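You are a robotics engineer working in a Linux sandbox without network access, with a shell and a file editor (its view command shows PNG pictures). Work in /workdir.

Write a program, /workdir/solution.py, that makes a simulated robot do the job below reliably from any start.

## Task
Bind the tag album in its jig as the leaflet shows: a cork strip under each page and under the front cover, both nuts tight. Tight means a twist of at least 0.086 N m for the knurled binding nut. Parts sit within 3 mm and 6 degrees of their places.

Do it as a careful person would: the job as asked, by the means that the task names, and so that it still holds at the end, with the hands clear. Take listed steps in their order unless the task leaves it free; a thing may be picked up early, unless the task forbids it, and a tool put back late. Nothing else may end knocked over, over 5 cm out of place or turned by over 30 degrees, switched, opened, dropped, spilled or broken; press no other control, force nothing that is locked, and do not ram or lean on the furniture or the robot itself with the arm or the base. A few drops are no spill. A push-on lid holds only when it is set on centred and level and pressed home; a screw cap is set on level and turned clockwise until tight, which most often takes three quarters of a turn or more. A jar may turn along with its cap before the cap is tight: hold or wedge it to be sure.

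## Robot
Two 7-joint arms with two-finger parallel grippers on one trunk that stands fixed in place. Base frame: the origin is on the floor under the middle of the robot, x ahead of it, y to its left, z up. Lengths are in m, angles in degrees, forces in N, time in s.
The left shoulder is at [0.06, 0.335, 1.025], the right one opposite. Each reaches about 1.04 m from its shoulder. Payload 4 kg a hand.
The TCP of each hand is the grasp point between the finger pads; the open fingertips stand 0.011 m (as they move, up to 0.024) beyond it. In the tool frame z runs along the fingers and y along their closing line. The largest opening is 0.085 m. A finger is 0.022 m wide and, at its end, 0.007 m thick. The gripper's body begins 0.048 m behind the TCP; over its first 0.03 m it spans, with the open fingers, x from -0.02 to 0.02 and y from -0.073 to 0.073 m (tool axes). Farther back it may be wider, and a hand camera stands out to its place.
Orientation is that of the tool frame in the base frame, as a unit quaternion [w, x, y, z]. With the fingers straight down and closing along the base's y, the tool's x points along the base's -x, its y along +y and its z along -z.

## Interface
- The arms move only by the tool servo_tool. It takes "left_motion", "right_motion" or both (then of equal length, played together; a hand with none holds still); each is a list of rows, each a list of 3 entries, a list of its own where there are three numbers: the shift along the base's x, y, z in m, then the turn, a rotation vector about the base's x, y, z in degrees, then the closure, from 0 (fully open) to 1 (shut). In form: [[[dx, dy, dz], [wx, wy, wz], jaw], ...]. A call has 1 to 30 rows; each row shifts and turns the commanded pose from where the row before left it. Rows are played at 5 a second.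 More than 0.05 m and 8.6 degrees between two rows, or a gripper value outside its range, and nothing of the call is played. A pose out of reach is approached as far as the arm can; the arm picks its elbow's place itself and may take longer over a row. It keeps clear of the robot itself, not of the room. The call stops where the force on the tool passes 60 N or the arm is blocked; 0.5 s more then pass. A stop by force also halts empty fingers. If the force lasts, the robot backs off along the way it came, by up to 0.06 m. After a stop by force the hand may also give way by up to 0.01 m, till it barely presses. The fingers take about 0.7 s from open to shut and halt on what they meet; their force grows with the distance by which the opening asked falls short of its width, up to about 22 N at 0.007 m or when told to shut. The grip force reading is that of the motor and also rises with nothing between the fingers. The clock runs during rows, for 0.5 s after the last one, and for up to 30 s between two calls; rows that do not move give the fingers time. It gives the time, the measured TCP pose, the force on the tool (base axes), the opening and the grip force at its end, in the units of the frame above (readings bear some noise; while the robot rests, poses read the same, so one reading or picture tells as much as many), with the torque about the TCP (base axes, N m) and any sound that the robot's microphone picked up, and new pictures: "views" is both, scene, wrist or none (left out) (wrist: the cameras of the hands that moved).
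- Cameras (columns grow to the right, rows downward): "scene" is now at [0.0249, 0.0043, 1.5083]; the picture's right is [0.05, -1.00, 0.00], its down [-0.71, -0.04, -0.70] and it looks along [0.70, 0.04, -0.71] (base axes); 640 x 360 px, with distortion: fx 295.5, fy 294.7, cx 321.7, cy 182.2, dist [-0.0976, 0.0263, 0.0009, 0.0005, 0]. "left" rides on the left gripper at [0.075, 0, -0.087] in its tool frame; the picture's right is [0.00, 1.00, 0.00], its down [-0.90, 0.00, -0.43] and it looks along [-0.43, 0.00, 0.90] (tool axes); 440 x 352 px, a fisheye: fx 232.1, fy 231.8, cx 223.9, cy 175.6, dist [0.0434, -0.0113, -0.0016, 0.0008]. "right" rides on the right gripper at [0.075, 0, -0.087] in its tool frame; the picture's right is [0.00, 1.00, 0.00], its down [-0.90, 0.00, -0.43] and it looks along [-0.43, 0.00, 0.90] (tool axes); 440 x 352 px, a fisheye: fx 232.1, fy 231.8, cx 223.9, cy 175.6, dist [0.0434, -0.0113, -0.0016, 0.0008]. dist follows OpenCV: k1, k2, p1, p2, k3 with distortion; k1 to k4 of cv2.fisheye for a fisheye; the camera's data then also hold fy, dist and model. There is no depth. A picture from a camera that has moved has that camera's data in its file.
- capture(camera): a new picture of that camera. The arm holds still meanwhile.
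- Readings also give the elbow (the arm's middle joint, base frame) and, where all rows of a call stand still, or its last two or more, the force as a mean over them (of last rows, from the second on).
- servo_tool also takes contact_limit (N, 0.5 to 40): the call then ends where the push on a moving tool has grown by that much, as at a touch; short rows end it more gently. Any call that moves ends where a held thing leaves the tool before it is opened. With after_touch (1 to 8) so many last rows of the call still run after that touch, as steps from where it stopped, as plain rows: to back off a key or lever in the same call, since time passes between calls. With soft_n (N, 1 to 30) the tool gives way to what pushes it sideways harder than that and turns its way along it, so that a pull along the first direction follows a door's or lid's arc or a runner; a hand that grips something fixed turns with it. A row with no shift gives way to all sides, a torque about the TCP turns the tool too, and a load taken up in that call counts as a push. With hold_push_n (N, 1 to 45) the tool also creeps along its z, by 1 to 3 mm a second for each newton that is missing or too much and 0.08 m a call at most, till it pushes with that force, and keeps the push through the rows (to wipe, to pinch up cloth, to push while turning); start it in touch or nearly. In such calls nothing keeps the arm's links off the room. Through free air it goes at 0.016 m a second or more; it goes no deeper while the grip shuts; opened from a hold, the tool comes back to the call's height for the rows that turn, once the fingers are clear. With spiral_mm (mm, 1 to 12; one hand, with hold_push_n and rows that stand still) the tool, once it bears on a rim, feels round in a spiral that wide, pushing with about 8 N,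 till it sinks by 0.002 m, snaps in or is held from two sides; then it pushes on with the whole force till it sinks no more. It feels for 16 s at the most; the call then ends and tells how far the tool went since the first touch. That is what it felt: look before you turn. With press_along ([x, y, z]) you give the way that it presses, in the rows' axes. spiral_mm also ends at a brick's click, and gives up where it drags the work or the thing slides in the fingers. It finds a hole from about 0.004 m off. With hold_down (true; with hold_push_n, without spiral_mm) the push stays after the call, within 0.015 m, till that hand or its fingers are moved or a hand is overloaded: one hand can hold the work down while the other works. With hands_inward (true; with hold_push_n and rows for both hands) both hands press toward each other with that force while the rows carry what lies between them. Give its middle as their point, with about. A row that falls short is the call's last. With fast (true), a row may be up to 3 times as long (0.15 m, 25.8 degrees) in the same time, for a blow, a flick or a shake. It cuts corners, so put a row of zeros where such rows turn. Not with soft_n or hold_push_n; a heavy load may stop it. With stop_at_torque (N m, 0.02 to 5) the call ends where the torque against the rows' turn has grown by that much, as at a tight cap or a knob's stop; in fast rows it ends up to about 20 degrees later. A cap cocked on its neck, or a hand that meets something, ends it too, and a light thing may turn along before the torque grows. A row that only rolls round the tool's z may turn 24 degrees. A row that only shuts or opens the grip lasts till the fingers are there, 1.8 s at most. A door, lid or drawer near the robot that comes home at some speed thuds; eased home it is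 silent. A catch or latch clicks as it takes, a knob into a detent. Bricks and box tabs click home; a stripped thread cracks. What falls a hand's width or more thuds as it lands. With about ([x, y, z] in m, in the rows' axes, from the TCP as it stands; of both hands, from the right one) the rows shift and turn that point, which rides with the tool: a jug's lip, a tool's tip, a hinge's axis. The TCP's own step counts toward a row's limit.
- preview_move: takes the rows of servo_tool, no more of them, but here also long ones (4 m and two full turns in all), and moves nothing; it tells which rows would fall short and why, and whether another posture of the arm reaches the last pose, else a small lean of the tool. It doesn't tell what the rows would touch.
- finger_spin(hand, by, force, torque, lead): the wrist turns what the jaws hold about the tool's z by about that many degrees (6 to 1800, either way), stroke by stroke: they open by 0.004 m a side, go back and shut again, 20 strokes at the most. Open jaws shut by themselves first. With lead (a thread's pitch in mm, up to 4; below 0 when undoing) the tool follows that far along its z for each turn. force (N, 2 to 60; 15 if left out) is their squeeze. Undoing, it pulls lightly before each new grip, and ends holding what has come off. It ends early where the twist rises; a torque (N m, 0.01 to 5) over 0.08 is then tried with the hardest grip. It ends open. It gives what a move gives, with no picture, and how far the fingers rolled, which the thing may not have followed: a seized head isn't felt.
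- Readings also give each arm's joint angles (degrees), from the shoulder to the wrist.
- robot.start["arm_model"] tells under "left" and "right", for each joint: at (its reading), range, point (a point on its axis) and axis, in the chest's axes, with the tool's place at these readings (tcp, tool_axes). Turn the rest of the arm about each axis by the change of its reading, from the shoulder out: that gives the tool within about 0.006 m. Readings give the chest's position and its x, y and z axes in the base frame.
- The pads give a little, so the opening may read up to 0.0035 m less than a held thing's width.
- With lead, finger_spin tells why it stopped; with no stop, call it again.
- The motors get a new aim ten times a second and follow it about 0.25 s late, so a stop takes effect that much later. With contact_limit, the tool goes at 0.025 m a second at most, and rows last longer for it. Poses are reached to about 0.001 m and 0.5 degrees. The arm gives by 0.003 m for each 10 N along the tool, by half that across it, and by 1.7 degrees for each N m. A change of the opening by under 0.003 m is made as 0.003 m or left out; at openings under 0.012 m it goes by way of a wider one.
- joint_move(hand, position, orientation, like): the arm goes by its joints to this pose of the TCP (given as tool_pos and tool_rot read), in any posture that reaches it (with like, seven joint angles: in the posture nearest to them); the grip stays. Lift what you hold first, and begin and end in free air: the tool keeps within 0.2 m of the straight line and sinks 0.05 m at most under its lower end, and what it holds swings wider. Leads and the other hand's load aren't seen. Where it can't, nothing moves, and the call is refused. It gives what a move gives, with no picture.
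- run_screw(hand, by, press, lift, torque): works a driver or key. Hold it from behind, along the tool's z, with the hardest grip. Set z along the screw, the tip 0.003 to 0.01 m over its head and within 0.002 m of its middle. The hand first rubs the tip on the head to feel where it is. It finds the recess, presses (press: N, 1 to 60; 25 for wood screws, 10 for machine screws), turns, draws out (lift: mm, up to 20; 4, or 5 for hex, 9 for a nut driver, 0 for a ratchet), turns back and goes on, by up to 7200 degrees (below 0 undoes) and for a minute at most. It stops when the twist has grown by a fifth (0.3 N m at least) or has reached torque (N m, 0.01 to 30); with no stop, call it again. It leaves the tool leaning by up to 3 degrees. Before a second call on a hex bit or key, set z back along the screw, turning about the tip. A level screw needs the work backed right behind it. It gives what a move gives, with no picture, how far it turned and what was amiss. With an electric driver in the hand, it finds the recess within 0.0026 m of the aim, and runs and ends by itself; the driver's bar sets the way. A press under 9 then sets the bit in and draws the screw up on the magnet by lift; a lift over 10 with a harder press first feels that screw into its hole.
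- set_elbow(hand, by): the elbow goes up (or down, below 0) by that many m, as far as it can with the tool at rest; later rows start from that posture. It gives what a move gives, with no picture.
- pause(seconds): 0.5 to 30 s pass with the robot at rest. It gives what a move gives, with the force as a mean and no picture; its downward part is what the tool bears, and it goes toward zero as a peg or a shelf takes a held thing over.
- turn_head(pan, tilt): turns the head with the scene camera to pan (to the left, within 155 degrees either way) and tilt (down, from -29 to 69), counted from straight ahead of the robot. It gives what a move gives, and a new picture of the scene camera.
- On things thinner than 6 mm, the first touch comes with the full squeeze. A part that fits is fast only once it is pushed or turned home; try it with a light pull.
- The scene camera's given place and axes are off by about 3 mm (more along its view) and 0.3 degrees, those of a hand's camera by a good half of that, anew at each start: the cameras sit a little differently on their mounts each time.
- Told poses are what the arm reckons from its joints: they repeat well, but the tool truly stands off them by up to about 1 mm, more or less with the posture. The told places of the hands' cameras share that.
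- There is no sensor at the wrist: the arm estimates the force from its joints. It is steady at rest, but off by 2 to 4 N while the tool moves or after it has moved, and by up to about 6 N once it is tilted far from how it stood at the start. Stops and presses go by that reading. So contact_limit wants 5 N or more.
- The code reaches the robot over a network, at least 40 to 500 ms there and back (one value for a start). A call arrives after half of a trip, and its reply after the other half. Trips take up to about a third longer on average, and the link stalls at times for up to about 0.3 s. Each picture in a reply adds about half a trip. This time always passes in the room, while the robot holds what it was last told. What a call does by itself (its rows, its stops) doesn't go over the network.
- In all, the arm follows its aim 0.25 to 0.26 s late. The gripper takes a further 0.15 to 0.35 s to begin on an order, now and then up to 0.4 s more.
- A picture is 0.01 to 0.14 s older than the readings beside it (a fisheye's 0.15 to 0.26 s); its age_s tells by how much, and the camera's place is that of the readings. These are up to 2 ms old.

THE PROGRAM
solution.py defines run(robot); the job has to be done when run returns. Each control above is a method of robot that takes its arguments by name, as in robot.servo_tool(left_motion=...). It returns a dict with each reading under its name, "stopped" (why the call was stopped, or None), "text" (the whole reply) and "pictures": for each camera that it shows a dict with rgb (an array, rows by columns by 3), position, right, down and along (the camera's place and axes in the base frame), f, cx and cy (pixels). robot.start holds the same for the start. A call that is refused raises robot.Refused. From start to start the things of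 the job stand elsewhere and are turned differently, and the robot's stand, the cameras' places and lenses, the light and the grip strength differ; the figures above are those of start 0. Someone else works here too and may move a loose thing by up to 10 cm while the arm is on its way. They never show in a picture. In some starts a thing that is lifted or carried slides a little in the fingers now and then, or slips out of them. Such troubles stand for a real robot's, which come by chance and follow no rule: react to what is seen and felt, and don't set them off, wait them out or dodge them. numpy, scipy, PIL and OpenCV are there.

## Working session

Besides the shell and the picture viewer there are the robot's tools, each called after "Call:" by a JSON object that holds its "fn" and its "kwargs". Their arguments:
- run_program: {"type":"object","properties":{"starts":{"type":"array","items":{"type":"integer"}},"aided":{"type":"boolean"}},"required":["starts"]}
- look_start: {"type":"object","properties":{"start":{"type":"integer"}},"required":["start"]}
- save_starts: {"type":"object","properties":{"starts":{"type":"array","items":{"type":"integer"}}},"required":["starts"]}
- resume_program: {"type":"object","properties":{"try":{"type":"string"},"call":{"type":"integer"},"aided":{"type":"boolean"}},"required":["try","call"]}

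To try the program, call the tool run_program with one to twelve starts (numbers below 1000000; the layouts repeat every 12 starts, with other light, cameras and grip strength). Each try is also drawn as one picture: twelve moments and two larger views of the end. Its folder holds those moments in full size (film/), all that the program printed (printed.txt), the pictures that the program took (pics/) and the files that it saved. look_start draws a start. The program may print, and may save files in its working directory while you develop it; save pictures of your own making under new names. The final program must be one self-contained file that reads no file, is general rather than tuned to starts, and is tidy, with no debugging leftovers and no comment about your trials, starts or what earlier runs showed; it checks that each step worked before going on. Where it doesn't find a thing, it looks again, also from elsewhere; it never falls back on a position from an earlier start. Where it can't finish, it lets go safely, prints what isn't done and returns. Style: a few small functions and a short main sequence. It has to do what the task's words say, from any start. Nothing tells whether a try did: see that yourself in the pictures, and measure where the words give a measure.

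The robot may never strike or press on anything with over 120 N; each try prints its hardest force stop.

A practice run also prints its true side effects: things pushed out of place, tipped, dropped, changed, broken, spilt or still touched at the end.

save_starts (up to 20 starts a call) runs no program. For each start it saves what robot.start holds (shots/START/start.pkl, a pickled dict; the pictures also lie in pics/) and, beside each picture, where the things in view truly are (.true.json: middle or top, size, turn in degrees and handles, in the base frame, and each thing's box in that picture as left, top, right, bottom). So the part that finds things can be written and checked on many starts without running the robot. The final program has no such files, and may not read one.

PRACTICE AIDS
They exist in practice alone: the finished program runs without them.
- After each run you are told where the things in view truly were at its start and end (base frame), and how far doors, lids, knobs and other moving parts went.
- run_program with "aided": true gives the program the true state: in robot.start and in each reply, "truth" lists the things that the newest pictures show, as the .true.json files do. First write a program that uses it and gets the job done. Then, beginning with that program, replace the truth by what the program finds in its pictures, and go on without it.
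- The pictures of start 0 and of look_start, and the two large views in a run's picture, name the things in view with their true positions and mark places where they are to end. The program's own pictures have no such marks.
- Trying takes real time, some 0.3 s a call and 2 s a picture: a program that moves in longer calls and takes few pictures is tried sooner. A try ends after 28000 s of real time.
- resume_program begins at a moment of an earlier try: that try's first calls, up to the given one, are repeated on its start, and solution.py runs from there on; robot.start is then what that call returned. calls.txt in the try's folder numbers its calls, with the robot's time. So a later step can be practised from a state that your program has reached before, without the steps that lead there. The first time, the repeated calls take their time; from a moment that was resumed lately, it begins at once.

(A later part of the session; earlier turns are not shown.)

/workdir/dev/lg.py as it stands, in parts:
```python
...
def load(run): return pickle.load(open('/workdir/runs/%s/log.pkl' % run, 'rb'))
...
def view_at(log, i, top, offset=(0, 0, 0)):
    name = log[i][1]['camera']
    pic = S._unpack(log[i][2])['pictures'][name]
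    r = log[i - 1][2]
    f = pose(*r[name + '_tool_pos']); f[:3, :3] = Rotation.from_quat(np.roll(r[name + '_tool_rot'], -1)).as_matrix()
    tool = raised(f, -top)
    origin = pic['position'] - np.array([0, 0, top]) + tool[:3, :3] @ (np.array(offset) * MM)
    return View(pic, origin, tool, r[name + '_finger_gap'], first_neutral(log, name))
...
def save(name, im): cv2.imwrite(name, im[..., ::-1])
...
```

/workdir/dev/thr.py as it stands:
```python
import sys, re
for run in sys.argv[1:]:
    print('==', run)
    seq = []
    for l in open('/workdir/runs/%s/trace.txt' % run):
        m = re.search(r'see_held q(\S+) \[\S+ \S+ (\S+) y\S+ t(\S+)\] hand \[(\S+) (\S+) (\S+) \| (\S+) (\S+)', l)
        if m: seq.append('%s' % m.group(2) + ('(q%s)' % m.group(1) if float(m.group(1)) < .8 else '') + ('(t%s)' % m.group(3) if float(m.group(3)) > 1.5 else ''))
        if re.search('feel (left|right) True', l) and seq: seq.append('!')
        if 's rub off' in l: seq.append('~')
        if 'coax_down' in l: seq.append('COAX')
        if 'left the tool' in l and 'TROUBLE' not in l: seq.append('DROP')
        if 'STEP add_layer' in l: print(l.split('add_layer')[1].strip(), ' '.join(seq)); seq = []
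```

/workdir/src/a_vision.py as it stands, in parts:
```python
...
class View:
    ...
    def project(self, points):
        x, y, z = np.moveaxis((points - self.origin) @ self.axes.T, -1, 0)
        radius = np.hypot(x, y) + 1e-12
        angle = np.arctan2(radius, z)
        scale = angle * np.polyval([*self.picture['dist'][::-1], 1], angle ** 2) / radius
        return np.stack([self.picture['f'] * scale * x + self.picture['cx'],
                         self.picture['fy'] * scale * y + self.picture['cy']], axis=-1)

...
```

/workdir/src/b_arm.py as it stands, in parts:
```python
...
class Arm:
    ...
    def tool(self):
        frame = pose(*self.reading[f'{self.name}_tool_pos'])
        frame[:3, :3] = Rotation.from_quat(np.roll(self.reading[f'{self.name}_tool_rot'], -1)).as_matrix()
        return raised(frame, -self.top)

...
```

Call:
{"fn": "run_program", "kwargs": {"starts": [15,16,18,19,20,21,22,23], "aided": true}}

```text
start 15: the program ran to its end; ended at 1110 s after 418 calls; force stops 0; side effects: none; picture: runs/014_start15/film.png
truly, at the start (base frame, m): cork strip middle [0.723, -0.129, 0.812], turned 8.0 degrees; green page middle [0.75, 0.336, 0.814], turned 169.0 degrees; cork strip middle [0.729, -0.174, 0.812], turned 8.0 degrees; pink page middle [0.717, 0.169, 0.814], turned 169.0 degrees; cork strip middle [0.735, -0.218, 0.812], turned 8.0 degrees; brown front cover middle [0.734, 0.253, 0.811], turned 169.0 degrees; knurled binding nut middle [0.7, 0.037, 0.806], turned -109.0 degrees; knurled binding nut middle [0.664, -0.037, 0.806], turned -74.0 degrees
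truly, at the end (base frame, m): green page middle [0.772, 0.012, 0.829], turned -90.0 degrees; cork strip middle [0.792, 0.002, 0.831], turned 90.0 degrees; pink page middle [0.772, 0.012, 0.837], turned -90.0 degrees; cork strip middle [0.792, 0.002, 0.823], turned 90.0 degrees; brown front cover middle [0.772, 0.012, 0.843], turned -90.0 degrees; knurled binding nut middle [0.791, 0.042, 0.851], turned 63.0 degrees; knurled binding nut middle [0.792, -0.038, 0.851], turned -43.0 degrees; page rest middle [0.734, 0.253, 0.805], turned -101.0 degrees; strip rest middle [0.729, -0.174, 0.805], turned -82.0 degrees; sheet of pink paper middle [0.52, -0.63, 0.76], its own corners [[0.416, -0.555, 0.76], [0.424, -0.715, 0.76], [0.624, -0.705, 0.76], [0.616, -0.545, 0.76]], 100% lying open; blue back cover middle [0.771, 0.012, 0.835], turned -90.0 degrees; binding jig middle [0.771, 0.012, 0.811], turned -90.0 degrees; album leaflet middle [0.943, 0.087, 0.94], turned -90.0 degrees; middle left small parts cabinet drawer middle [0.875, -0.605, 0.897], slid to 0.0 (shut 0.0, open 0.125); top left small parts cabinet drawer middle [0.875, -0.605, 0.994], slid to 0.0 (shut 0.0, open 0.125)
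truly, parts that move: middle left small parts cabinet drawer slides from 0 (shut) to 125 (open) mm: 0 at the start, 0 to 0 on the way, 0 at the end; top left small parts cabinet drawer slides from 0 (shut) to 125 (open) mm: 0 at the start, 0 to 0 on the way, 0 at the end; right low cupboard door turns from 0 (shut) to 108 (open) degrees: 0 at the start, 0 to 0 on the way, 0 at the end; left low cupboard door turns from 0 (shut) to 108 (open) degrees: 0 at the start, 0 to 0 on the way, 0 at the end; bottom left small parts cabinet drawer slides from 0 (shut) to 125 (open) mm: 0 at the start, 0 to 0 on the way, 0 at the end
The album is bound and both nuts are tight.

start 16: the program ran to its end; ended at 1142 s after 451 calls; force stops 0; side effects: none; picture: runs/014_start16/film.png
truly, at the start (base frame, m): cork strip middle [0.657, -0.173, 0.812], turned 5.0 degrees; green page middle [0.691, 0.327, 0.814], turned 174.0 degrees; cork strip middle [0.661, -0.218, 0.812], turned 5.0 degrees; pink page middle [0.674, 0.158, 0.814], turned 174.0 degrees; cork strip middle [0.665, -0.263, 0.812], turned 5.0 degrees; brown front cover middle [0.682, 0.242, 0.811], turned 174.0 degrees; knurled binding nut middle [0.647, 0.011, 0.806], turned -88.0 degrees; knurled binding nut middle [0.647, -0.028, 0.806], turned -38.0 degrees; blue back cover middle [0.725, -0.04, 0.835], turned -90.0 degrees; binding jig middle [0.725, -0.04, 0.811], turned -90.0 degrees; page rest middle [0.682, 0.242, 0.805], turned -96.0 degrees; album leaflet middle [0.879, -0.024, 0.94], turned -88.0 degrees; strip rest middle [0.661, -0.218, 0.805], turned -85.0 degrees
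truly, at the end (base frame, m): cork strip middle [0.746, -0.051, 0.839], turned 89.0 degrees; green page middle [0.726, -0.04, 0.829], turned -91.0 degrees; cork strip middle [0.745, -0.05, 0.831], turned 88.0 degrees; pink page middle [0.726, -0.04, 0.837], turned -91.0 degrees; cork strip middle [0.745, -0.051, 0.823], turned 89.0 degrees; brown front cover middle [0.726, -0.04, 0.843], turned -91.0 degrees; knurled binding nut middle [0.747, -0.011, 0.851], turned -153.0 degrees; knurled binding nut middle [0.745, -0.091, 0.851], turned 31.0 degrees; strip rest middle [0.661, -0.218, 0.805], turned -85.0 degrees; page rest middle [0.682, 0.242, 0.805], turned -96.0 degrees; blue back cover middle [0.726, -0.04, 0.835], turned -92.0 degrees; binding jig middle [0.726, -0.04, 0.811], turned -92.0 degrees; album leaflet middle [0.879, -0.024, 0.94], turned -88.0 degrees; sheet of pink paper middle [0.47, -0.68, 0.76], its own corners [[0.366, -0.605, 0.76], [0.374, -0.765, 0.76], [0.574, -0.755, 0.76], [0.566, -0.595, 0.76]], 100% lying open; middle left small parts cabinet drawer middle [0.825, -0.655, 0.897], slid to 0.0 (shut 0.0, open 0.125); top left small parts cabinet drawer middle [0.825, -0.655, 0.994], slid to 0.0 (shut 0.0, open 0.125)
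truly, parts that move: middle left small parts cabinet drawer slides from 0 (shut) to 125 (open) mm: 0 at the start, 0 to 0 on the way, 0 at the end; top left small parts cabinet drawer slides from 0 (shut) to 125 (open) mm: 0 at the start, 0 to 0 on the way, 0 at the end; right low cupboard door turns from 0 (shut) to 108 (open) degrees: 0 at the start, 0 to 0 on the way, 0 at the end; left low cupboard door turns from 0 (shut) to 108 (open) degrees: 0 at the start, 0 to 0 on the way, 0 at the end; bottom left small parts cabinet drawer slides from 0 (shut) to 125 (open) mm: 0 at the start, 0 to 0 on the way, 0 at the end
Trouble: no loose nut was found.
The album is bound and both nuts are tight.

start 18: the program ran to its end; ended at 971 s after 404 calls; force stops 0; side effects: none; picture: runs/014_start18/film.png
truly, at the start (base frame, m): cork strip middle [0.73, -0.16, 0.812], turned -13.0 degrees; green page middle [0.753, 0.354, 0.814], turned 167.0 degrees; cork strip middle [0.72, -0.203, 0.812], turned -13.0 degrees; pink page middle [0.714, 0.189, 0.814], turned 167.0 degrees; cork strip middle [0.71, -0.247, 0.812], turned -13.0 degrees; brown front cover middle [0.733, 0.272, 0.811], turned 167.0 degrees; knurled binding nut middle [0.684, 0.087, 0.806], turned -87.0 degrees; knurled binding nut middle [0.678, -0.089, 0.806], turned -102.0 degrees; strip rest middle [0.72, -0.203, 0.805], turned -103.0 degrees
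truly, at the end (base frame, m): green page middle [0.774, 0.012, 0.829], turned -92.0 degrees; cork strip middle [0.794, 0.001, 0.831], turned 88.0 degrees; pink page middle [0.774, 0.012, 0.837], turned -92.0 degrees; cork strip middle [0.794, 0.002, 0.823], turned 88.0 degrees; brown front cover middle [0.774, 0.012, 0.843], turned -92.0 degrees; knurled binding nut middle [0.795, 0.041, 0.851], turned 147.0 degrees; knurled binding nut middle [0.793, -0.038, 0.851], turned -12.0 degrees; page rest middle [0.733, 0.272, 0.805], turned -103.0 degrees; strip rest middle [0.72, -0.203, 0.805], turned -103.0 degrees; sheet of pink paper middle [0.52, -0.63, 0.76], its own corners [[0.416, -0.555, 0.76], [0.424, -0.715, 0.76], [0.624, -0.705, 0.76], [0.616, -0.545, 0.76]], 100% lying open; blue back cover middle [0.774, 0.012, 0.835], turned -91.0 degrees; binding jig middle [0.774, 0.012, 0.811], turned -92.0 degrees; middle left small parts cabinet drawer middle [0.875, -0.605, 0.897], slid to 0.0 (shut 0.0, open 0.125); top left small parts cabinet drawer middle [0.875, -0.605, 0.994], slid to 0.0 (shut 0.0, open 0.125)
truly, parts that move: middle left small parts cabinet drawer slides from 0 (shut) to 125 (open) mm: 0 at the start, 0 to 0 on the way, 0 at the end; top left small parts cabinet drawer slides from 0 (shut) to 125 (open) mm: 0 at the start, 0 to 0 on the way, 0 at the end; right low cupboard door turns from 0 (shut) to 108 (open) degrees: 0 at the start, 0 to 0 on the way, 0 at the end; left low cupboard door turns from 0 (shut) to 108 (open) degrees: 0 at the start, 0 to 0 on the way, 0 at the end; bottom left small parts cabinet drawer slides from 0 (shut) to 125 (open) mm: 0 at the start, 0 to 0 on the way, 0 at the end
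The album is bound and both nuts are tight.

start 19: the program ran to its end; ended at 1032 s after 404 calls; force stops 0; side effects: none; picture: runs/014_start19/film.png
truly, at the start (base frame, m): cork strip middle [0.702, -0.204, 0.812], turned -13.0 degrees; green page middle [0.708, 0.299, 0.814], turned 172.0 degrees; cork strip middle [0.692, -0.247, 0.812], turned -13.0 degrees; pink page middle [0.684, 0.131, 0.814], turned 172.0 degrees; cork strip middle [0.683, -0.291, 0.812], turned -13.0 degrees; brown front cover middle [0.696, 0.215, 0.811], turned 172.0 degrees; knurled binding nut middle [0.628, -0.118, 0.806], turned 145.0 degrees; knurled binding nut middle [0.654, -0.052, 0.806], turned -79.0 degrees; blue back cover middle [0.725, -0.04, 0.835], turned -90.0 degrees; binding jig middle [0.725, -0.04, 0.811], turned -90.0 degrees; page rest middle [0.696, 0.215, 0.805], turned -98.0 degrees; album leaflet middle [0.884, -0.021, 0.94], turned -91.0 degrees; strip rest middle [0.692, -0.247, 0.805], turned -103.0 degrees
truly, at the end (base frame, m): cork strip middle [0.746, -0.05, 0.839], turned 90.0 degrees; green page middle [0.727, -0.04, 0.829], turned -90.0 degrees; cork strip middle [0.747, -0.05, 0.831], turned 89.0 degrees; pink page middle [0.727, -0.04, 0.837], turned -91.0 degrees; cork strip middle [0.746, -0.05, 0.823], turned 90.0 degrees; brown front cover middle [0.727, -0.04, 0.843], turned -90.0 degrees; knurled binding nut middle [0.746, -0.09, 0.851], turned 177.0 degrees; knurled binding nut middle [0.747, -0.01, 0.851], turned 142.0 degrees; strip rest middle [0.692, -0.247, 0.805], turned -103.0 degrees; page rest middle [0.696, 0.215, 0.805], turned -98.0 degrees; blue back cover middle [0.726, -0.04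, 0.835], turned -91.0 degrees; binding jig middle [0.726, -0.039, 0.811], turned -91.0 degrees; album leaflet middle [0.884, -0.021, 0.94], turned -91.0 degrees; sheet of pink paper middle [0.47, -0.68, 0.76], its own corners [[0.366, -0.605, 0.76], [0.374, -0.765, 0.76], [0.574, -0.755, 0.76], [0.566, -0.595, 0.76]], 100% lying open; middle left small parts cabinet drawer middle [0.825, -0.655, 0.897], slid to 0.0 (shut 0.0, open 0.125); top left small parts cabinet drawer middle [0.825, -0.655, 0.994], slid to 0.0 (shut 0.0, open 0.125)
truly, parts that move: middle left small parts cabinet drawer slides from 0 (shut) to 125 (open) mm: 0 at the start, 0 to 0 on the way, 0 at the end; top left small parts cabinet drawer slides from 0 (shut) to 125 (open) mm: 0 at the start, 0 to 0 on the way, 0 at the end; right low cupboard door turns from 0 (shut) to 108 (open) degrees: 0 at the start, 0 to 0 on the way, 0 at the end; left low cupboard door turns from 0 (shut) to 108 (open) degrees: 0 at the start, 0 to 0 on the way, 0 at the end; bottom left small parts cabinet drawer slides from 0 (shut) to 125 (open) mm: 0 at the start, 0 to 0 on the way, 0 at the end
The album is bound and both nuts are tight.

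start 20: the program ran to its end; ended at 1476 s after 552 calls; force stops 0; side effects: none; picture: runs/014_start20/film.png
truly, at the start (base frame, m): cork strip middle [0.715, -0.172, 0.812], turned 38.0 degrees; green page middle [0.741, 0.318, 0.814], turned -180.0 degrees; cork strip middle [0.742, -0.207, 0.812], turned 38.0 degrees; pink page middle [0.742, 0.148, 0.814], turned -180.0 degrees; cork strip middle [0.77, -0.243, 0.812], turned 38.0 degrees; brown front cover middle [0.742, 0.233, 0.811], turned -180.0 degrees; knurled binding nut middle [0.664, -0.001, 0.806], turned 61.0 degrees; knurled binding nut middle [0.667, -0.053, 0.806], turned -16.0 degrees; page rest middle [0.742, 0.233, 0.805], turned -90.0 degrees; blue back cover middle [0.775, 0.01, 0.835], turned -90.0 degrees; binding jig middle [0.775, 0.01, 0.811], turned -90.0 degrees
truly, at the end (base frame, m): cork strip middle [0.792, 0.001, 0.823], turned 89.0 degrees; green page middle [0.772, 0.012, 0.829], turned -91.0 degrees; cork strip middle [0.791, 0.001, 0.831], turned 89.0 degrees; pink page middle [0.772, 0.011, 0.837], turned -91.0 degrees; brown front cover middle [0.772, 0.012, 0.843], turned -91.0 degrees; knurled binding nut middle [0.792, 0.041, 0.851], turned -64.0 degrees; knurled binding nut middle [0.791, -0.039, 0.851], turned 29.0 degrees; page rest middle [0.742, 0.233, 0.805], turned -90.0 degrees; strip rest middle [0.742, -0.207, 0.805], turned -52.0 degrees; sheet of pink paper middle [0.52, -0.63, 0.76], its own corners [[0.416, -0.555, 0.76], [0.424, -0.715, 0.76], [0.624, -0.705, 0.76], [0.616, -0.545, 0.76]], 100% lying open; blue back cover middle [0.772, 0.011, 0.835], turned -91.0 degrees; binding jig middle [0.772, 0.012,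 0.811], turned -91.0 degrees; middle left small parts cabinet drawer middle [0.875, -0.605, 0.897], slid to 0.0 (shut 0.0, open 0.125); top left small parts cabinet drawer middle [0.875, -0.605, 0.994], slid to 0.0 (shut 0.0, open 0.125)
truly, parts that move: middle left small parts cabinet drawer slides from 0 (shut) to 125 (open) mm: 0 at the start, 0 to 0 on the way, 0 at the end; top left small parts cabinet drawer slides from 0 (shut) to 125 (open) mm: 0 at the start, 0 to 0 on the way, 0 at the end; right low cupboard door turns from 0 (shut) to 108 (open) degrees: 0 at the start, 0 to 0 on the way, 0 at the end; left low cupboard door turns from 0 (shut) to 108 (open) degrees: 0 at the start, 0 to 0 on the way, 0 at the end; bottom left small parts cabinet drawer slides from 0 (shut) to 125 (open) mm: 0 at the start, 0 to 0 on the way, 0 at the end
Trouble: the right hand did not arrive: stopped in row 2 (right hand): the held thing left the tool; the commanded pose is now the measured one.
Trouble: the left hand did not arrive: stopped in row 4 (left hand): the held thing left the tool; the commanded pose is now the measured one.
Trouble: the left hand did not arrive: stopped in row 5 (left hand): the held thing left the tool; the commanded pose is now the measured one.
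Trouble: the nut has shifted in the fingers.
The album is bound and both nuts are tight.

start 21: the program ran to its end; ended at 1061 s after 441 calls; force stops 0; side effects: none; picture: runs/014_start21/film.png
truly, at the start (base frame, m): cork strip middle [0.625, -0.15, 0.812], turned -14.0 degrees; green page middle [0.628, 0.338, 0.814], turned 174.0 degrees; cork strip middle [0.614, -0.194, 0.812], turned -14.0 degrees; pink page middle [0.609, 0.169, 0.814], turned 174.0 degrees; cork strip middle [0.603, -0.237, 0.812], turned -14.0 degrees; brown front cover middle [0.619, 0.253, 0.811], turned 174.0 degrees; knurled binding nut middle [0.596, 0.045, 0.806], turned 40.0 degrees; knurled binding nut middle [0.588, -0.022, 0.806], turned 123.0 degrees; blue back cover middle [0.675, 0.01, 0.835], turned -90.0 degrees; binding jig middle [0.675, 0.01, 0.811], turned -90.0 degrees; page rest middle [0.619, 0.253, 0.805], turned -96.0 degrees; strip rest middle [0.614, -0.194, 0.805], turned -104.0 degrees; album leaflet middle [0.826, -0.004, 0.94], turned -94.0 degrees
truly, at the end (base frame, m): cork strip middle [0.694, 0.0, 0.839], turned 89.0 degrees; green page middle [0.674, 0.011, 0.829], turned -91.0 degrees; cork strip middle [0.694, 0.001, 0.831], turned 90.0 degrees; pink page middle [0.674, 0.011, 0.837], turned -91.0 degrees; cork strip middle [0.694, 0.001, 0.823], turned 90.0 degrees; brown front cover middle [0.674, 0.011, 0.843], turned -91.0 degrees; knurled binding nut middle [0.695, 0.04, 0.851], turned -37.0 degrees; knurled binding nut middle [0.693, -0.04, 0.851], turned 151.0 degrees; page rest middle [0.619, 0.253, 0.805], turned -96.0 degrees; strip rest middle [0.614, -0.194, 0.805], turned -104.0 degrees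; blue back cover middle [0.674, 0.011, 0.835], turned -91.0 degrees; binding jig middle [0.674, 0.011, 0.811], turned -90.0 degrees; middle left small parts cabinet drawer middle [0.775, -0.605, 0.897], slid to 0.0 (shut 0.0, open 0.125); top left small parts cabinet drawer middle [0.775, -0.605, 0.994], slid to 0.0 (shut 0.0, open 0.125); album leaflet middle [0.826, -0.004, 0.94], turned -94.0 degrees; bottom left small parts cabinet drawer middle [0.775, -0.605, 0.8], slid to 0.0 (shut 0.0, open 0.125)
truly, parts that move: middle left small parts cabinet drawer slides from 0 (shut) to 125 (open) mm: 0 at the start, 0 to 0 on the way, 0 at the end; bottom left small parts cabinet drawer slides from 0 (shut) to 125 (open) mm: 0 at the start, 0 to 0 on the way, 0 at the end; right low cupboard door turns from 0 (shut) to 108 (open) degrees: 0 at the start, 0 to 0 on the way, 0 at the end; left low cupboard door turns from 0 (shut) to 108 (open) degrees: 0 at the start, 0 to 0 on the way, 0 at the end; top left small parts cabinet drawer slides from 0 (shut) to 125 (open) mm: 0 at the start, 0 to 0 on the way, 0 at the end
Trouble: no loose cork strip was found.
Trouble: no loose cork strip was found.
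The album is bound and both nuts are tight.

start 22: the program ran to its end; ended at 991 s after 398 calls; force stops 0; side effects: none; picture: runs/014_start22/film.png
truly, at the start (base frame, m): cork strip middle [0.705, -0.164, 0.812], turned 6.0 degrees; green page middle [0.754, 0.32, 0.814], turned 175.0 degrees; cork strip middle [0.71, -0.208, 0.812], turned 6.0 degrees; pink page middle [0.74, 0.151, 0.814], turned 175.0 degrees; cork strip middle [0.714, -0.253, 0.812], turned 6.0 degrees; brown front cover middle [0.747, 0.235, 0.811], turned 175.0 degrees; knurled binding nut middle [0.699, -0.073, 0.806], turned -102.0 degrees; knurled binding nut middle [0.671, -0.006, 0.806], turned -99.0 degrees; strip rest middle [0.71, -0.208, 0.805], turned -84.0 degrees
truly, at the end (base frame, m): green page middle [0.774, 0.013, 0.829], turned -92.0 degrees; cork strip middle [0.794, 0.002, 0.831], turned 88.0 degrees; pink page middle [0.774, 0.013, 0.837], turned -92.0 degrees; cork strip middle [0.794, 0.002, 0.823], turned 88.0 degrees; brown front cover middle [0.774, 0.013, 0.843], turned -92.0 degrees; knurled binding nut middle [0.793, -0.038, 0.851], turned -14.0 degrees; knurled binding nut middle [0.795, 0.042, 0.851], turned 97.0 degrees; strip rest middle [0.71, -0.208, 0.805], turned -84.0 degrees; page rest middle [0.747, 0.235, 0.805], turned -95.0 degrees; sheet of pink paper middle [0.52, -0.63, 0.76], its own corners [[0.416, -0.555, 0.76], [0.424, -0.715, 0.76], [0.624, -0.705, 0.76], [0.616, -0.545, 0.76]], 100% lying open; blue back cover middle [0.774, 0.012, 0.835], turned -91.0 degrees; binding jig middle [0.774, 0.012, 0.811], turned -91.0 degrees; middle left small parts cabinet drawer middle [0.875, -0.605,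 0.897], slid to 0.0 (shut 0.0, open 0.125); top left small parts cabinet drawer middle [0.875, -0.605, 0.994], slid to 0.0 (shut 0.0, open 0.125)
truly, parts that move: middle left small parts cabinet drawer slides from 0 (shut) to 125 (open) mm: 0 at the start, 0 to 0 on the way, 0 at the end; top left small parts cabinet drawer slides from 0 (shut) to 125 (open) mm: 0 at the start, 0 to 0 on the way, 0 at the end; right low cupboard door turns from 0 (shut) to 108 (open) degrees: 0 at the start, 0 to 0 on the way, 0 at the end; left low cupboard door turns from 0 (shut) to 108 (open) degrees: 0 at the start, 0 to 0 on the way, 0 at the end; bottom left small parts cabinet drawer slides from 0 (shut) to 125 (open) mm: 0 at the start, 0 to 0 on the way, 0 at the end
The album is bound and both nuts are tight.

start 23: the program ran to its end; ended at 248 s after 141 calls; force stops 0; side effects: none; picture: runs/014_start23/film.png
truly, at the start (base frame, m): cork strip middle [0.659, -0.192, 0.812], turned 5.0 degrees; green page middle [0.67, 0.277, 0.814], turned -175.0 degrees; cork strip middle [0.662, -0.237, 0.812], turned 5.0 degrees; pink page middle [0.685, 0.108, 0.814], turned -175.0 degrees; cork strip middle [0.666, -0.282, 0.812], turned 5.0 degrees; brown front cover middle [0.678, 0.192, 0.811], turned -175.0 degrees; knurled binding nut middle [0.637, -0.108, 0.806], turned -90.0 degrees; knurled binding nut middle [0.635, -0.023, 0.806], turned 31.0 degrees; page rest middle [0.678, 0.192, 0.805], turned -85.0 degrees; blue back cover middle [0.725, -0.04, 0.835], turned -90.0 degrees; strip rest middle [0.662, -0.237, 0.805], turned -85.0 degrees; binding jig middle [0.725, -0.04, 0.811], turned -90.0 degrees
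truly, at the end (base frame, m): cork strip middle [0.659, -0.192, 0.812], turned 5.0 degrees; green page middle [0.67, 0.277, 0.814], turned -175.0 degrees; cork strip middle [0.662, -0.237, 0.812], turned 5.0 degrees; pink page middle [0.685, 0.108, 0.814], turned -175.0 degrees; cork strip middle [0.666, -0.282, 0.812], turned 5.0 degrees; brown front cover middle [0.678, 0.192, 0.811], turned -175.0 degrees; knurled binding nut middle [0.606, -0.138, 0.806], turned 123.0 degrees; knurled binding nut middle [0.639, -0.014, 0.81], turned -28.0 degrees; strip rest middle [0.662, -0.237, 0.805], turned -85.0 degrees; page rest middle [0.678, 0.192, 0.805], turned -85.0 degrees; blue back cover middle [0.725, -0.04, 0.835], turned -90.0 degrees; binding jig middle [0.725, -0.04, 0.811], turned -90.0 degrees; album leaflet middle [0.874, -0.063, 0.94], turned -94.0 degrees; sheet of pink paper middle [0.47, -0.68, 0.76], its own corners [[0.366, -0.605, 0.76], [0.374, -0.765, 0.76], [0.574, -0.755, 0.76], [0.566, -0.595, 0.76]], 100% lying open; middle left small parts cabinet drawer middle [0.825, -0.655, 0.897], slid to 0.0 (shut 0.0, open 0.125); top left small parts cabinet drawer middle [0.825, -0.655, 0.994], slid to 0.0 (shut 0.0, open 0.125)
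truly, parts that move: middle left small parts cabinet drawer slides from 0 (shut) to 125 (open) mm: 0 at the start, 0 to 0 on the way, 0 at the end; top left small parts cabinet drawer slides from 0 (shut) to 125 (open) mm: 0 at the start, 0 to 0 on the way, 0 at the end; right low cupboard door turns from 0 (shut) to 108 (open) degrees: 0 at the start, 0 to 0 on the way, 0 at the end; left low cupboard door turns from 0 (shut) to 108 (open) degrees: 0 at the start, 0 to 0 on the way, 0 at the end
Trouble: the right hand did not arrive: stopped in row 1 (right hand): the held thing left the tool; the commanded pose is now the measured one.
Trouble: the left hand did not arrive: stopped in row 3 (left hand): the held thing left the tool; the commanded pose is now the measured one.
Trouble: the nut is not where it was.
Trouble: the nut is not where it was.
Not done: drawing the jig near; tuning the left camera; tuning the right camera; adding a cork strip; adding a green page; adding a cork strip; adding a pink page; adding a cork strip; adding a front cover; tightening the left nut; tightening the right nut; tightening the left nut.
```

```bash
cd /workdir; python3 dev/thr.py 014_start15 014_start16 014_start18 014_start19 014_start20 014_start21 014_start22; grep -h "nut_offset\|s start_nut" runs/014*/trace.txt | cut -c1-120 | paste - - | awk '{print $4, $10,$11,$12}' | tr '\n' ';'; echo; grep -n "TROUBLE\|survey\|close_in\|set_down" runs/014_start23/trace.txt | cut -c1-260
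```

```text
== 014_start15
['cork strip'] True 67.3(t2.89) 47.5(t1.97) 39.3
['green page'] True 67.4 48.5 39.5
['cork strip'] True 66.7 48.5 41.4 ~ 39.5
['pink page'] True 67.8 48.5 ! 43.0 ~ 42.7 ~ 42.7 ~ 42.7 ~ 42.6 ~
['cork strip'] True 65.9 48.9 41.8 ~ 39.6
['front cover'] True 67.2 49.4 42.2 ~ 41.5
== 014_start16
['cork strip'] True 66.4 48.8 41.5 ~ 39.3
['green page'] True 66.7 48.5 41.8 ~ 38.5
['cork strip'] True 66.8 48.1 ! 42.2 ~ 38.7
['pink page'] True 66.6 48.6 39.1
['cork strip'] True 66.5 48.8 ! 42.1 ~ 42.0 ~ 42.5 ~ 42.1 ~ 42.5 ~ ! ~ COAX
['front cover'] True 67.5 48.2 ! 42.5 ~ 41.0
== 014_start18
['cork strip'] True 66.4 49.1 38.9
['green page'] True 67.2 48.6 39.3
['cork strip'] True 67.2 48.4 39.9
['pink page'] True 67.4 48.6 ! 42.6 ~ 38.6
['cork strip'] True 66.8 48.9 42.8 ~ 39.8 ~ 39.5
['front cover'] True 67.5 48.6 41.0
== 014_start19
['cork strip'] True 66.6 49.7 39.0
['green page'] True 66.7 49.2 38.7
['cork strip'] True 67.1 49.2 42.3 ~ 39.1
['pink page'] True 68.1 49.1 42.5 ~ 39.6
['cork strip'] True 66.4 48.6 38.3
['front cover'] True 67.7 48.6 42.5 ~ 41.1
== 014_start20
['cork strip'] True DROP 65.5 49.3 41.9 ~ 39.6(q0.78)
['green page'] True DROP DROP 68.0(t2.49) 49.1(t1.79) 39.3
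['cork strip'] True 66.4 49.0 42.0 ~ 42.0 ~ 41.8 ~ 42.0 ~ 42.4 ~ ! ~ ! ~ COAX
['pink page'] True 67.5 48.6 ! 42.6 ~ 42.4 ~ 42.3 ~ 42.3 ~ 42.3 ~
['cork strip'] True 66.0 49.1 42.0 ~ 39.2(q0.79)
['front cover'] True 68.0 48.9 42.2 ~ 40.7
== 014_start21
['cork strip'] True 66.3 48.9 39.0
['green page'] True 68.1 48.7 38.8
['cork strip'] True 67.4 48.3 42.1 ~ 39.5
['pink page'] True 68.2 48.2 39.2
['cork strip'] True 66.4 48.9 ! 42.2 ~ 38.7 COAX
['front cover'] True 67.9 48.3 41.0
== 014_start22
['cork strip'] True 68.6 48.9 39.7
['green page'] True 68.5 48.5 39.1
['cork strip'] True 67.3 49.2 41.9 ~ 40.1
['pink page'] True 68.2 49.3 42.1 ~ 39.2
['cork strip'] True 68.9 48.6 39.3
['front cover'] True 68.2 48.5 41.4
-1.00 [684.3 23.5 75.6;0.10 [684.7 -58.2 74.6;0.10 [665.1 17.1 75.2;1.00 [667.0 -63.4 75.5;0.30 [684.6 23.6 75.2;0.00 [685.4 -57.8 75.8;-1.30 [666.6 20.1 75.4;0.90 [668.6 -61.9 75.8;1.60 [684.1 21.6 73.6;-0.60 [684.3 -59.9 74.7;-0.30 [657.9 38.7 75.2;-1.50 [658.0 -43.4 74.9;-0.40 [681.6 19.3 75.2;-1.00 [681.5 -61.6 76.0;
1:#19 32s survey jig [726.1 -38.4 0.0 y-90.30 t0.00] fro[679 195 9 y-175] gre[671 279 10 y-175] pin[686 110 9 y-175] cor[663 -238 9 y4] cor[659 -193 8 y4] cor[666 -282 9 y4] nut[637 -105 0 y0] nut[636 -20 0 y0]
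20:#54 103s close_in nut [636.1 -108.1 0.0 y0.00 t0.00] true 637 -108 0 y-90 t0 tool [636.1 -108.1 26.4 y-165.00 t0.00]
25:#60 112s TROUBLE the right hand did not arrive: stopped in row 1 (right hand): the held thing left the tool; the commanded pose is now the measured one
27:#76 132s survey jig [724.9 -40.2 0.0 y-90.27 t0.00] fro[677 193 8 y-175] gre[670 277 9 y-175] pin[684 108 9 y-175] cor[662 -237 6 y4] cor[658 -191 8 y4] cor[665 -281 7 y4] nut[634 -22 0 y0] nut[628 -76 0 y0]
28:#80 148s close_in nut [634.4 -22.9 -0.0 y0.00 t0.00] true 635 -23 0 y31 t0 tool [634.4 -22.9 26.4 y150.00 t0.00]
33:#85 155s TROUBLE the left hand did not arrive: stopped in row 3 (left hand): the held thing left the tool; the commanded pose is now the measured one
35:#99 171s survey jig [724.9 -40.2 0.0 y-90.27 t0.00] fro[678 193 7 y-175] gre[671 279 7 y-176] pin[684 108 9 y-175] cor[665 -281 6 y4] cor[661 -236 6 y4] cor[658 -192 5 y4] nut[628 -75 0 y0] nut[639 -13 0 y0]
36:#102 186s close_in nut [628.9 -77.5 0.0 y0.00 t0.00] true 629 -78 0 y123 t180 tool [628.9 -77.5 26.4 y-150.00 t0.00]
41:#112 201s set_down [606.0 -138.0 0.0 y0.00 t0.00]
42:#117 208s TROUBLE the nut is not where it was
44:#131 224s survey jig [724.9 -40.2 0.0 y-90.27 t0.00] fro[677 193 8 y-175] gre[670 277 9 y-175] pin[684 108 9 y-175] cor[661 -238 5 y4] cor[658 -191 7 y4] cor[665 -281 6 y4] nut[606 -134 0 y0] nut[638 -12 0 y0]
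45:#135 239s TROUBLE the nut is not where it was
```

```bash
cd /workdir && for s in 16 20 21; do echo == $s; grep -n -B3 -A3 "TROUBLE" runs/014_start$s/trace.txt | grep -v "feel\|let_go\|servo_tool:" | cut -c1-220; done
```

```text
== 16
201-#399 1038s touch right 57.20 at [665.6 -63.8 57.0 y107.98 t0.00]
202-#399 1038s attempt STEP fasten [1] True
203-#404 1047s on_posts front cover q0.90 [644.7 -13.7 40.2 y-89.54 t0.08] true 645 -13 41 y-89 t0
204:#404 1047s TROUBLE no loose nut was found
206-#418 1067s survey jig [644.7 -13.7 0.0 y-89.54 t0.00] 
207-#422 1076s on_posts front cover q0.91 [644.9 -13.6 40.5 y-89.54 t0.08] true 645 -13 41 y-89 t0
== 20
23-#57 132s clasp gap 0.0192
25:#60 137s TROUBLE the right hand did not arrive: stopped in row 2 (right hand): the held thing left the tool; the commanded pose is now the measured one
27-#76 163s survey jig [774.9 9.6 0.0 y-90.23 t0.00] fro[742 233 8 y-179] gre[741 317 9 y-179] pin[742 147 10 y-179] cor[740 -208 6 y36] cor[768 -243 7 y38] cor[714 -172 6 y37] nut[669 -128 0 y0] nut[664 0 0 y0]
28-#80 181s close_in nut [664.1 -0.4 0.0 y0.00 t0.00] true 664 -1 0 y61 t0 tool [664.1 -0.4 26.4 y150.00 t0.00]
--
69-#166 340s clasp gap 0.0561
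71:#169 345s TROUBLE the left hand did not arrive: stopped in row 4 (left hand): the held thing left the tool; the commanded pose is now the measured one
73-#184 367s survey jig [663.0 -8.1 0.0 y-89.83 t0.00] gre[729 241 9 y-162] pin[743 148 7 y179] cor[754 208 9 y13] cor[740 -207 7 y37] cor[768 -242 7 y38] nut[669 -128 0 y0] nut[654 109 0 y0]
74-#188 384s on_posts green page q0.94 None 
--
80-#195 399s clasp gap 0.0561
82:#198 404s TROUBLE the left hand did not arrive: stopped in row 5 (left hand): the held thing left the tool; the commanded pose is now the measured one
84-#213 425s survey jig [662.9 -8.1 0.0 y-89.73 t0.00] fro[741 232 7 y179] gre[708 162 15 y-138] pin[741 147 12 y-179] cor[768 -244 7 y38] cor[741 -208 6 y37] nut[655 110 0 y0] nut[668 -129 0 y0]
85-#217 442s on_posts green page q0.95 None 
--
219-#460 1102s clasp gap 0.0195
220-#465 1109s on_posts front cover q0.88 [663.9 -8.9 41.2 y-90.07 t0.02] true 664 -8 41 y-90 t0
221:#465 1109s TROUBLE the nut has shifted in the fingers
223-#471 1121s set_down [668.5 -129.6 -0.0 y0.00 t0.00]
== 21
122-#274 417s coax_down 
123-#278 420s on_posts cork strip q0.96 [657.4 -3.2 33.3 y-89.08 t0.02] true 659 -1 28 y91 t0
124-#278 420s on_posts pink page q0.93 [636.9 8.8 32.8 y-89.08 t0.06] true 639 8 33 y-89 t1
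125:#278 420s TROUBLE no loose cork strip was found
127-#293 441s survey jig [636.9 8.8 0.0 y-89.08 t0.00] fro[618 252 9 y173] nut[554 -31 0 y0] nut[559 108 0 y0]
128-#296 451s on_posts cork strip q0.92 [657.3 -3.2 33.5 y-89.10 t0.03] true 659 -1 28 y91 t0
129-#296 451s on_posts pink page q0.94 [636.8 8.8 33.1 y-89.11 t0.05] true 639 8 33 y-89 t1
130:#296 451s TROUBLE no loose cork strip was found
132-#311 473s survey jig [636.8 8.8 0.0 y-89.11 t0.00] fro[619 252 9 y173] nut[554 -32 0 y0] nut[559 108 0 y0]
133-#314 483s on_posts cork strip q0.88 [657.4 -1.9 34.7 y-89.24 t0.01] true 659 -1 28 y91 t0
```

```bash
cd /workdir && grep -n "tune_camera" runs/014_start23/trace.txt | cut -c1-150; cat > dev/t10.py <<'EOF'
import sys; sys.path.insert(0, '/workdir/dev')
from lg import *
log = load('014_start23')
ims = []
for i in (54, 80, 102, 117, 135, 93, 97, 129):
    while log[i][0] != 'capture': i += 1
    v = view_at(log, i, .801)
    ts = [t for t in log[i][2]['truth'] if 'nut' in t['name']]
    t = min(ts, key=lambda t: np.linalg.norm(np.array(t['centre'][:2]) - (v.tool[:2, 3] if i not in (93, 97, 129) else np.array([.639, -.014]))))
    print(i, t)
    u, w = v.project(np.array(t['centre']) - [0, 0, .8]).astype(int)
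    im = v.picture['rgb'][w - 25:w + 25, u - 25:u + 25]
    ims.append(cv2.resize(im, None, fx=7, fy=7, interpolation=cv2.INTER_CUBIC))
save('/tmp/o.png', np.vstack([np.hstack(ims[:4]), np.hstack(ims[4:])]))
print({a: [(j['range']) for j in log[0][2]['arm_model'][a]['joints']] for a in ('left',)} if 'joints' in log[0][2]['arm_model']['left'] else log[0][2]['arm_model']['left'])
EOF
python3 dev/t10.py | cut -c1-400
```

```text
9:#33 66s tune_camera right top 0.8008 offset [-1.2  -0.44  1.89] jig [724.3 -40.2 0.0 y-89.96 t0.00] true 725 -40 17 y-90 t0
17:#49 95s tune_camera left top 0.8011 offset [-0.53  1.5  -1.56] jig [724.9 -40.2 0.0 y-90.27 t0.00] true 725 -40 17 y-90 t0
54 {'name': 'knurled binding nut', 'centre': [0.637, -0.108, 0.806], 'size': [0.02, 0.02, 0.013], 'yaw': -90.0, 'tilt': 0, 'foot_top_z': [0.8, 0.813]}
80 {'name': 'knurled binding nut', 'centre': [0.635, -0.023, 0.806], 'size': [0.02, 0.02, 0.013], 'yaw': 31.0, 'tilt': 0, 'foot_top_z': [0.8, 0.813]}
102 {'name': 'knurled binding nut', 'centre': [0.629, -0.078, 0.806], 'size': [0.02, 0.02, 0.013], 'yaw': 123.0, 'tilt': 180, 'foot_top_z': [0.8, 0.813]}
117 {'name': 'knurled binding nut', 'centre': [0.639, -0.014, 0.81], 'size': [0.02, 0.02, 0.013], 'yaw': -28.0, 'tilt': 90, 'foot_top_z': [0.796, 0.824]}
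135 {'name': 'knurled binding nut', 'centre': [0.639, -0.014, 0.81], 'size': [0.02, 0.02, 0.013], 'yaw': -28.0, 'tilt': 90, 'foot_top_z': [0.796, 0.824]}
93 {'name': 'knurled binding nut', 'centre': [0.639, -0.014, 0.81], 'size': [0.02, 0.02, 0.013], 'yaw': -28.0, 'tilt': 90, 'foot_top_z': [0.796, 0.824]}
99 {'name': 'knurled binding nut', 'centre': [0.629, -0.078, 0.806], 'size': [0.02, 0.02, 0.013], 'yaw': 123.0, 'tilt': 180, 'foot_top_z': [0.8, 0.813]}
131 {'name': 'knurled binding nut', 'centre': [0.606, -0.138, 0.806], 'size': [0.02, 0.02, 0.013], 'yaw': 123.0, 'tilt': 180, 'foot_top_z': [0.8, 0.813]}Traceback (most recent call last):
  File "/workdir/dev/t10.py", line 14, in <module>
    save('/tmp/o.png', np.vstack([np.hstack(ims[:4]), np.hstack(ims[4:])]))
                       ~~~~~~~~~^^^^^^^^^^^^^^^^^^^^^^^^^^^^^^^^^^^^^^^^^^
    return _nx.concatenate(arrs, 0, dtype=dtype, casting=casting)
           ~~~~~~~~~~~~~~~^^^^^^^^^^^^^^^^^^^^^^^^^^^^^^^^^^^^^^^
ValueError: all the input array dimensions except for the concatenation axis must match exactly, but along dimension 1, the array at index 0 has size 1400 and the array at index 1 has size 1351
```

View /tmp/o.png

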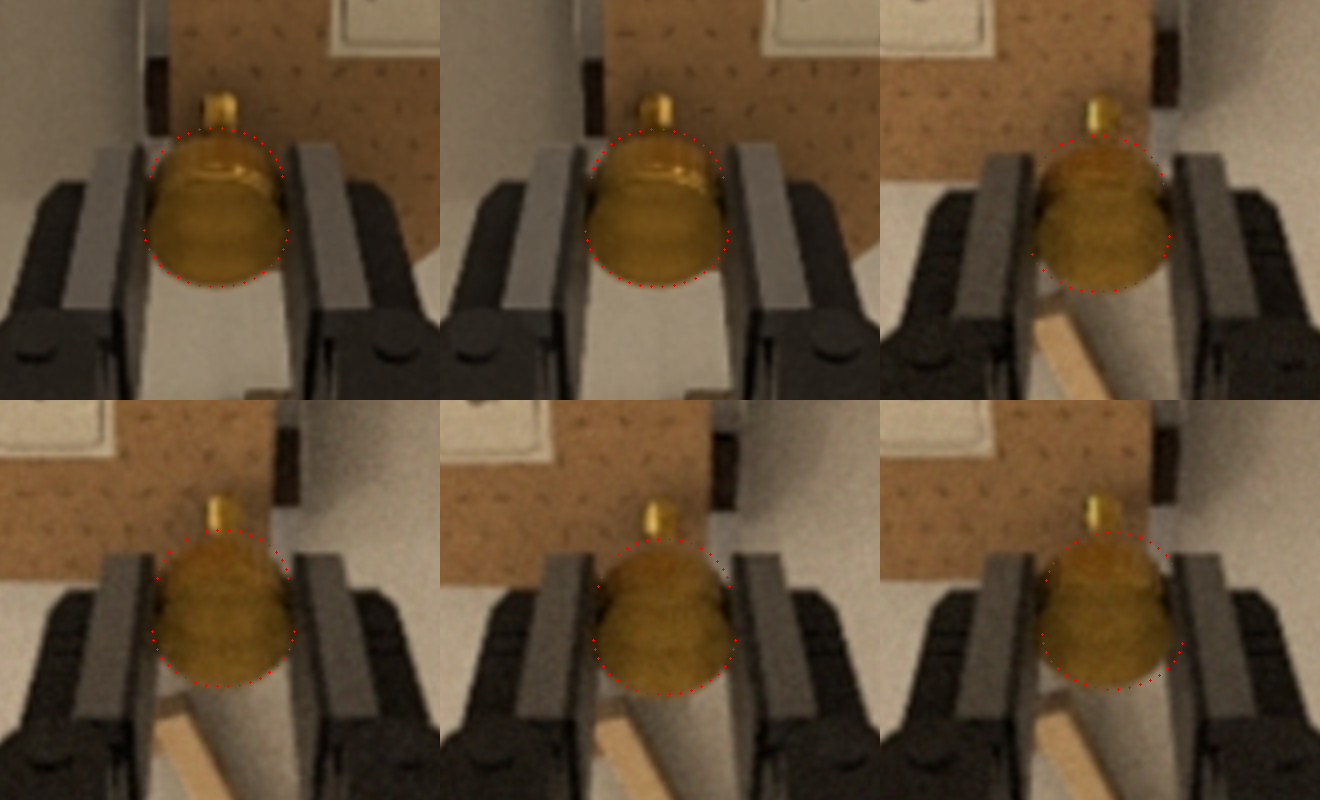

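```bash
cd /workdir && sed -i 's/    im = v.picture\[.rgb.\]\[w - 25:w + 25, u - 25:u + 25\]/    im = cv2.getRectSubPix(v.picture["rgb"], (50, 50), (float(u), float(w)))/; s/93, 97, 129/90, 96, 128/g; s/    print(i, t)/    print(i, t["tilt"], t["yaw"], F_(v.tool))/' dev/t10.py && python3 dev/t10.py | cut -c1-900
```

```text
54 0 -90.0 [637.2 -104.7 87.6 y-164.94 t0.34]
80 0 31.0 [633.5 -22.1 88.3 y149.98 t0.11]
102 180 123.0 [629.0 -76.8 88.4 y-150.45 t0.16]
117 90 -28.0 [640.8 -13.4 89.4 y150.09 t0.26]
135 90 -28.0 [638.1 -12.5 87.8 y149.87 t0.26]
90 90 -28.0 [556.3 88.7 200.3 y-179.79 t14.82]
96 90 -28.0 [555.7 -90.6 200.6 y179.66 t14.93]
128 90 -28.0 [595.9 -49.7 200.0 y179.77 t15.06]
{'at': [17.17, 23.04, -23.57, 74.71, 9.07, 84.07, 140.09], 'range': [[-175.0, 175.0], [-126.0, 126.0], [-175.0, 175.0], [2.0, 145.0], [-175.0, 175.0], [-117.0, 117.0], [-175.0, 175.0]], 'point': [[0.06, 0.33, -0.1284], [0.0616, 0.3351, 0.0], [0.1421, 0.3169, 0.1936], [0.2168, 0.2877, 0.3882], [0.3717, 0.1496, 0.3676], [0.4524, 0.0818, 0.3567], [0.4523, 0.0817, 0.1892]], 'axis': [[0.0, 0.0, -1.0], [0.2951, 0.9555, 0.0], [0.3739, -0.1155, 0.9202], [0.622, 0.7672, -0.1565], [0.7622, -0.6391, -0.1034], [0.6425, 0.7663, 0.0003], [0.0001, 0.0003, -1.0]], 'slides': [False, False, False, False, False, False, False], 'tcp': [0.4523, 0.0818, 0.0472], 'tool_axes': [[-1.0, 0.0012, -0.0001], [0.0012, 1.0, 0.0003], [0.0001, 0.0003, -1.0]]}
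```

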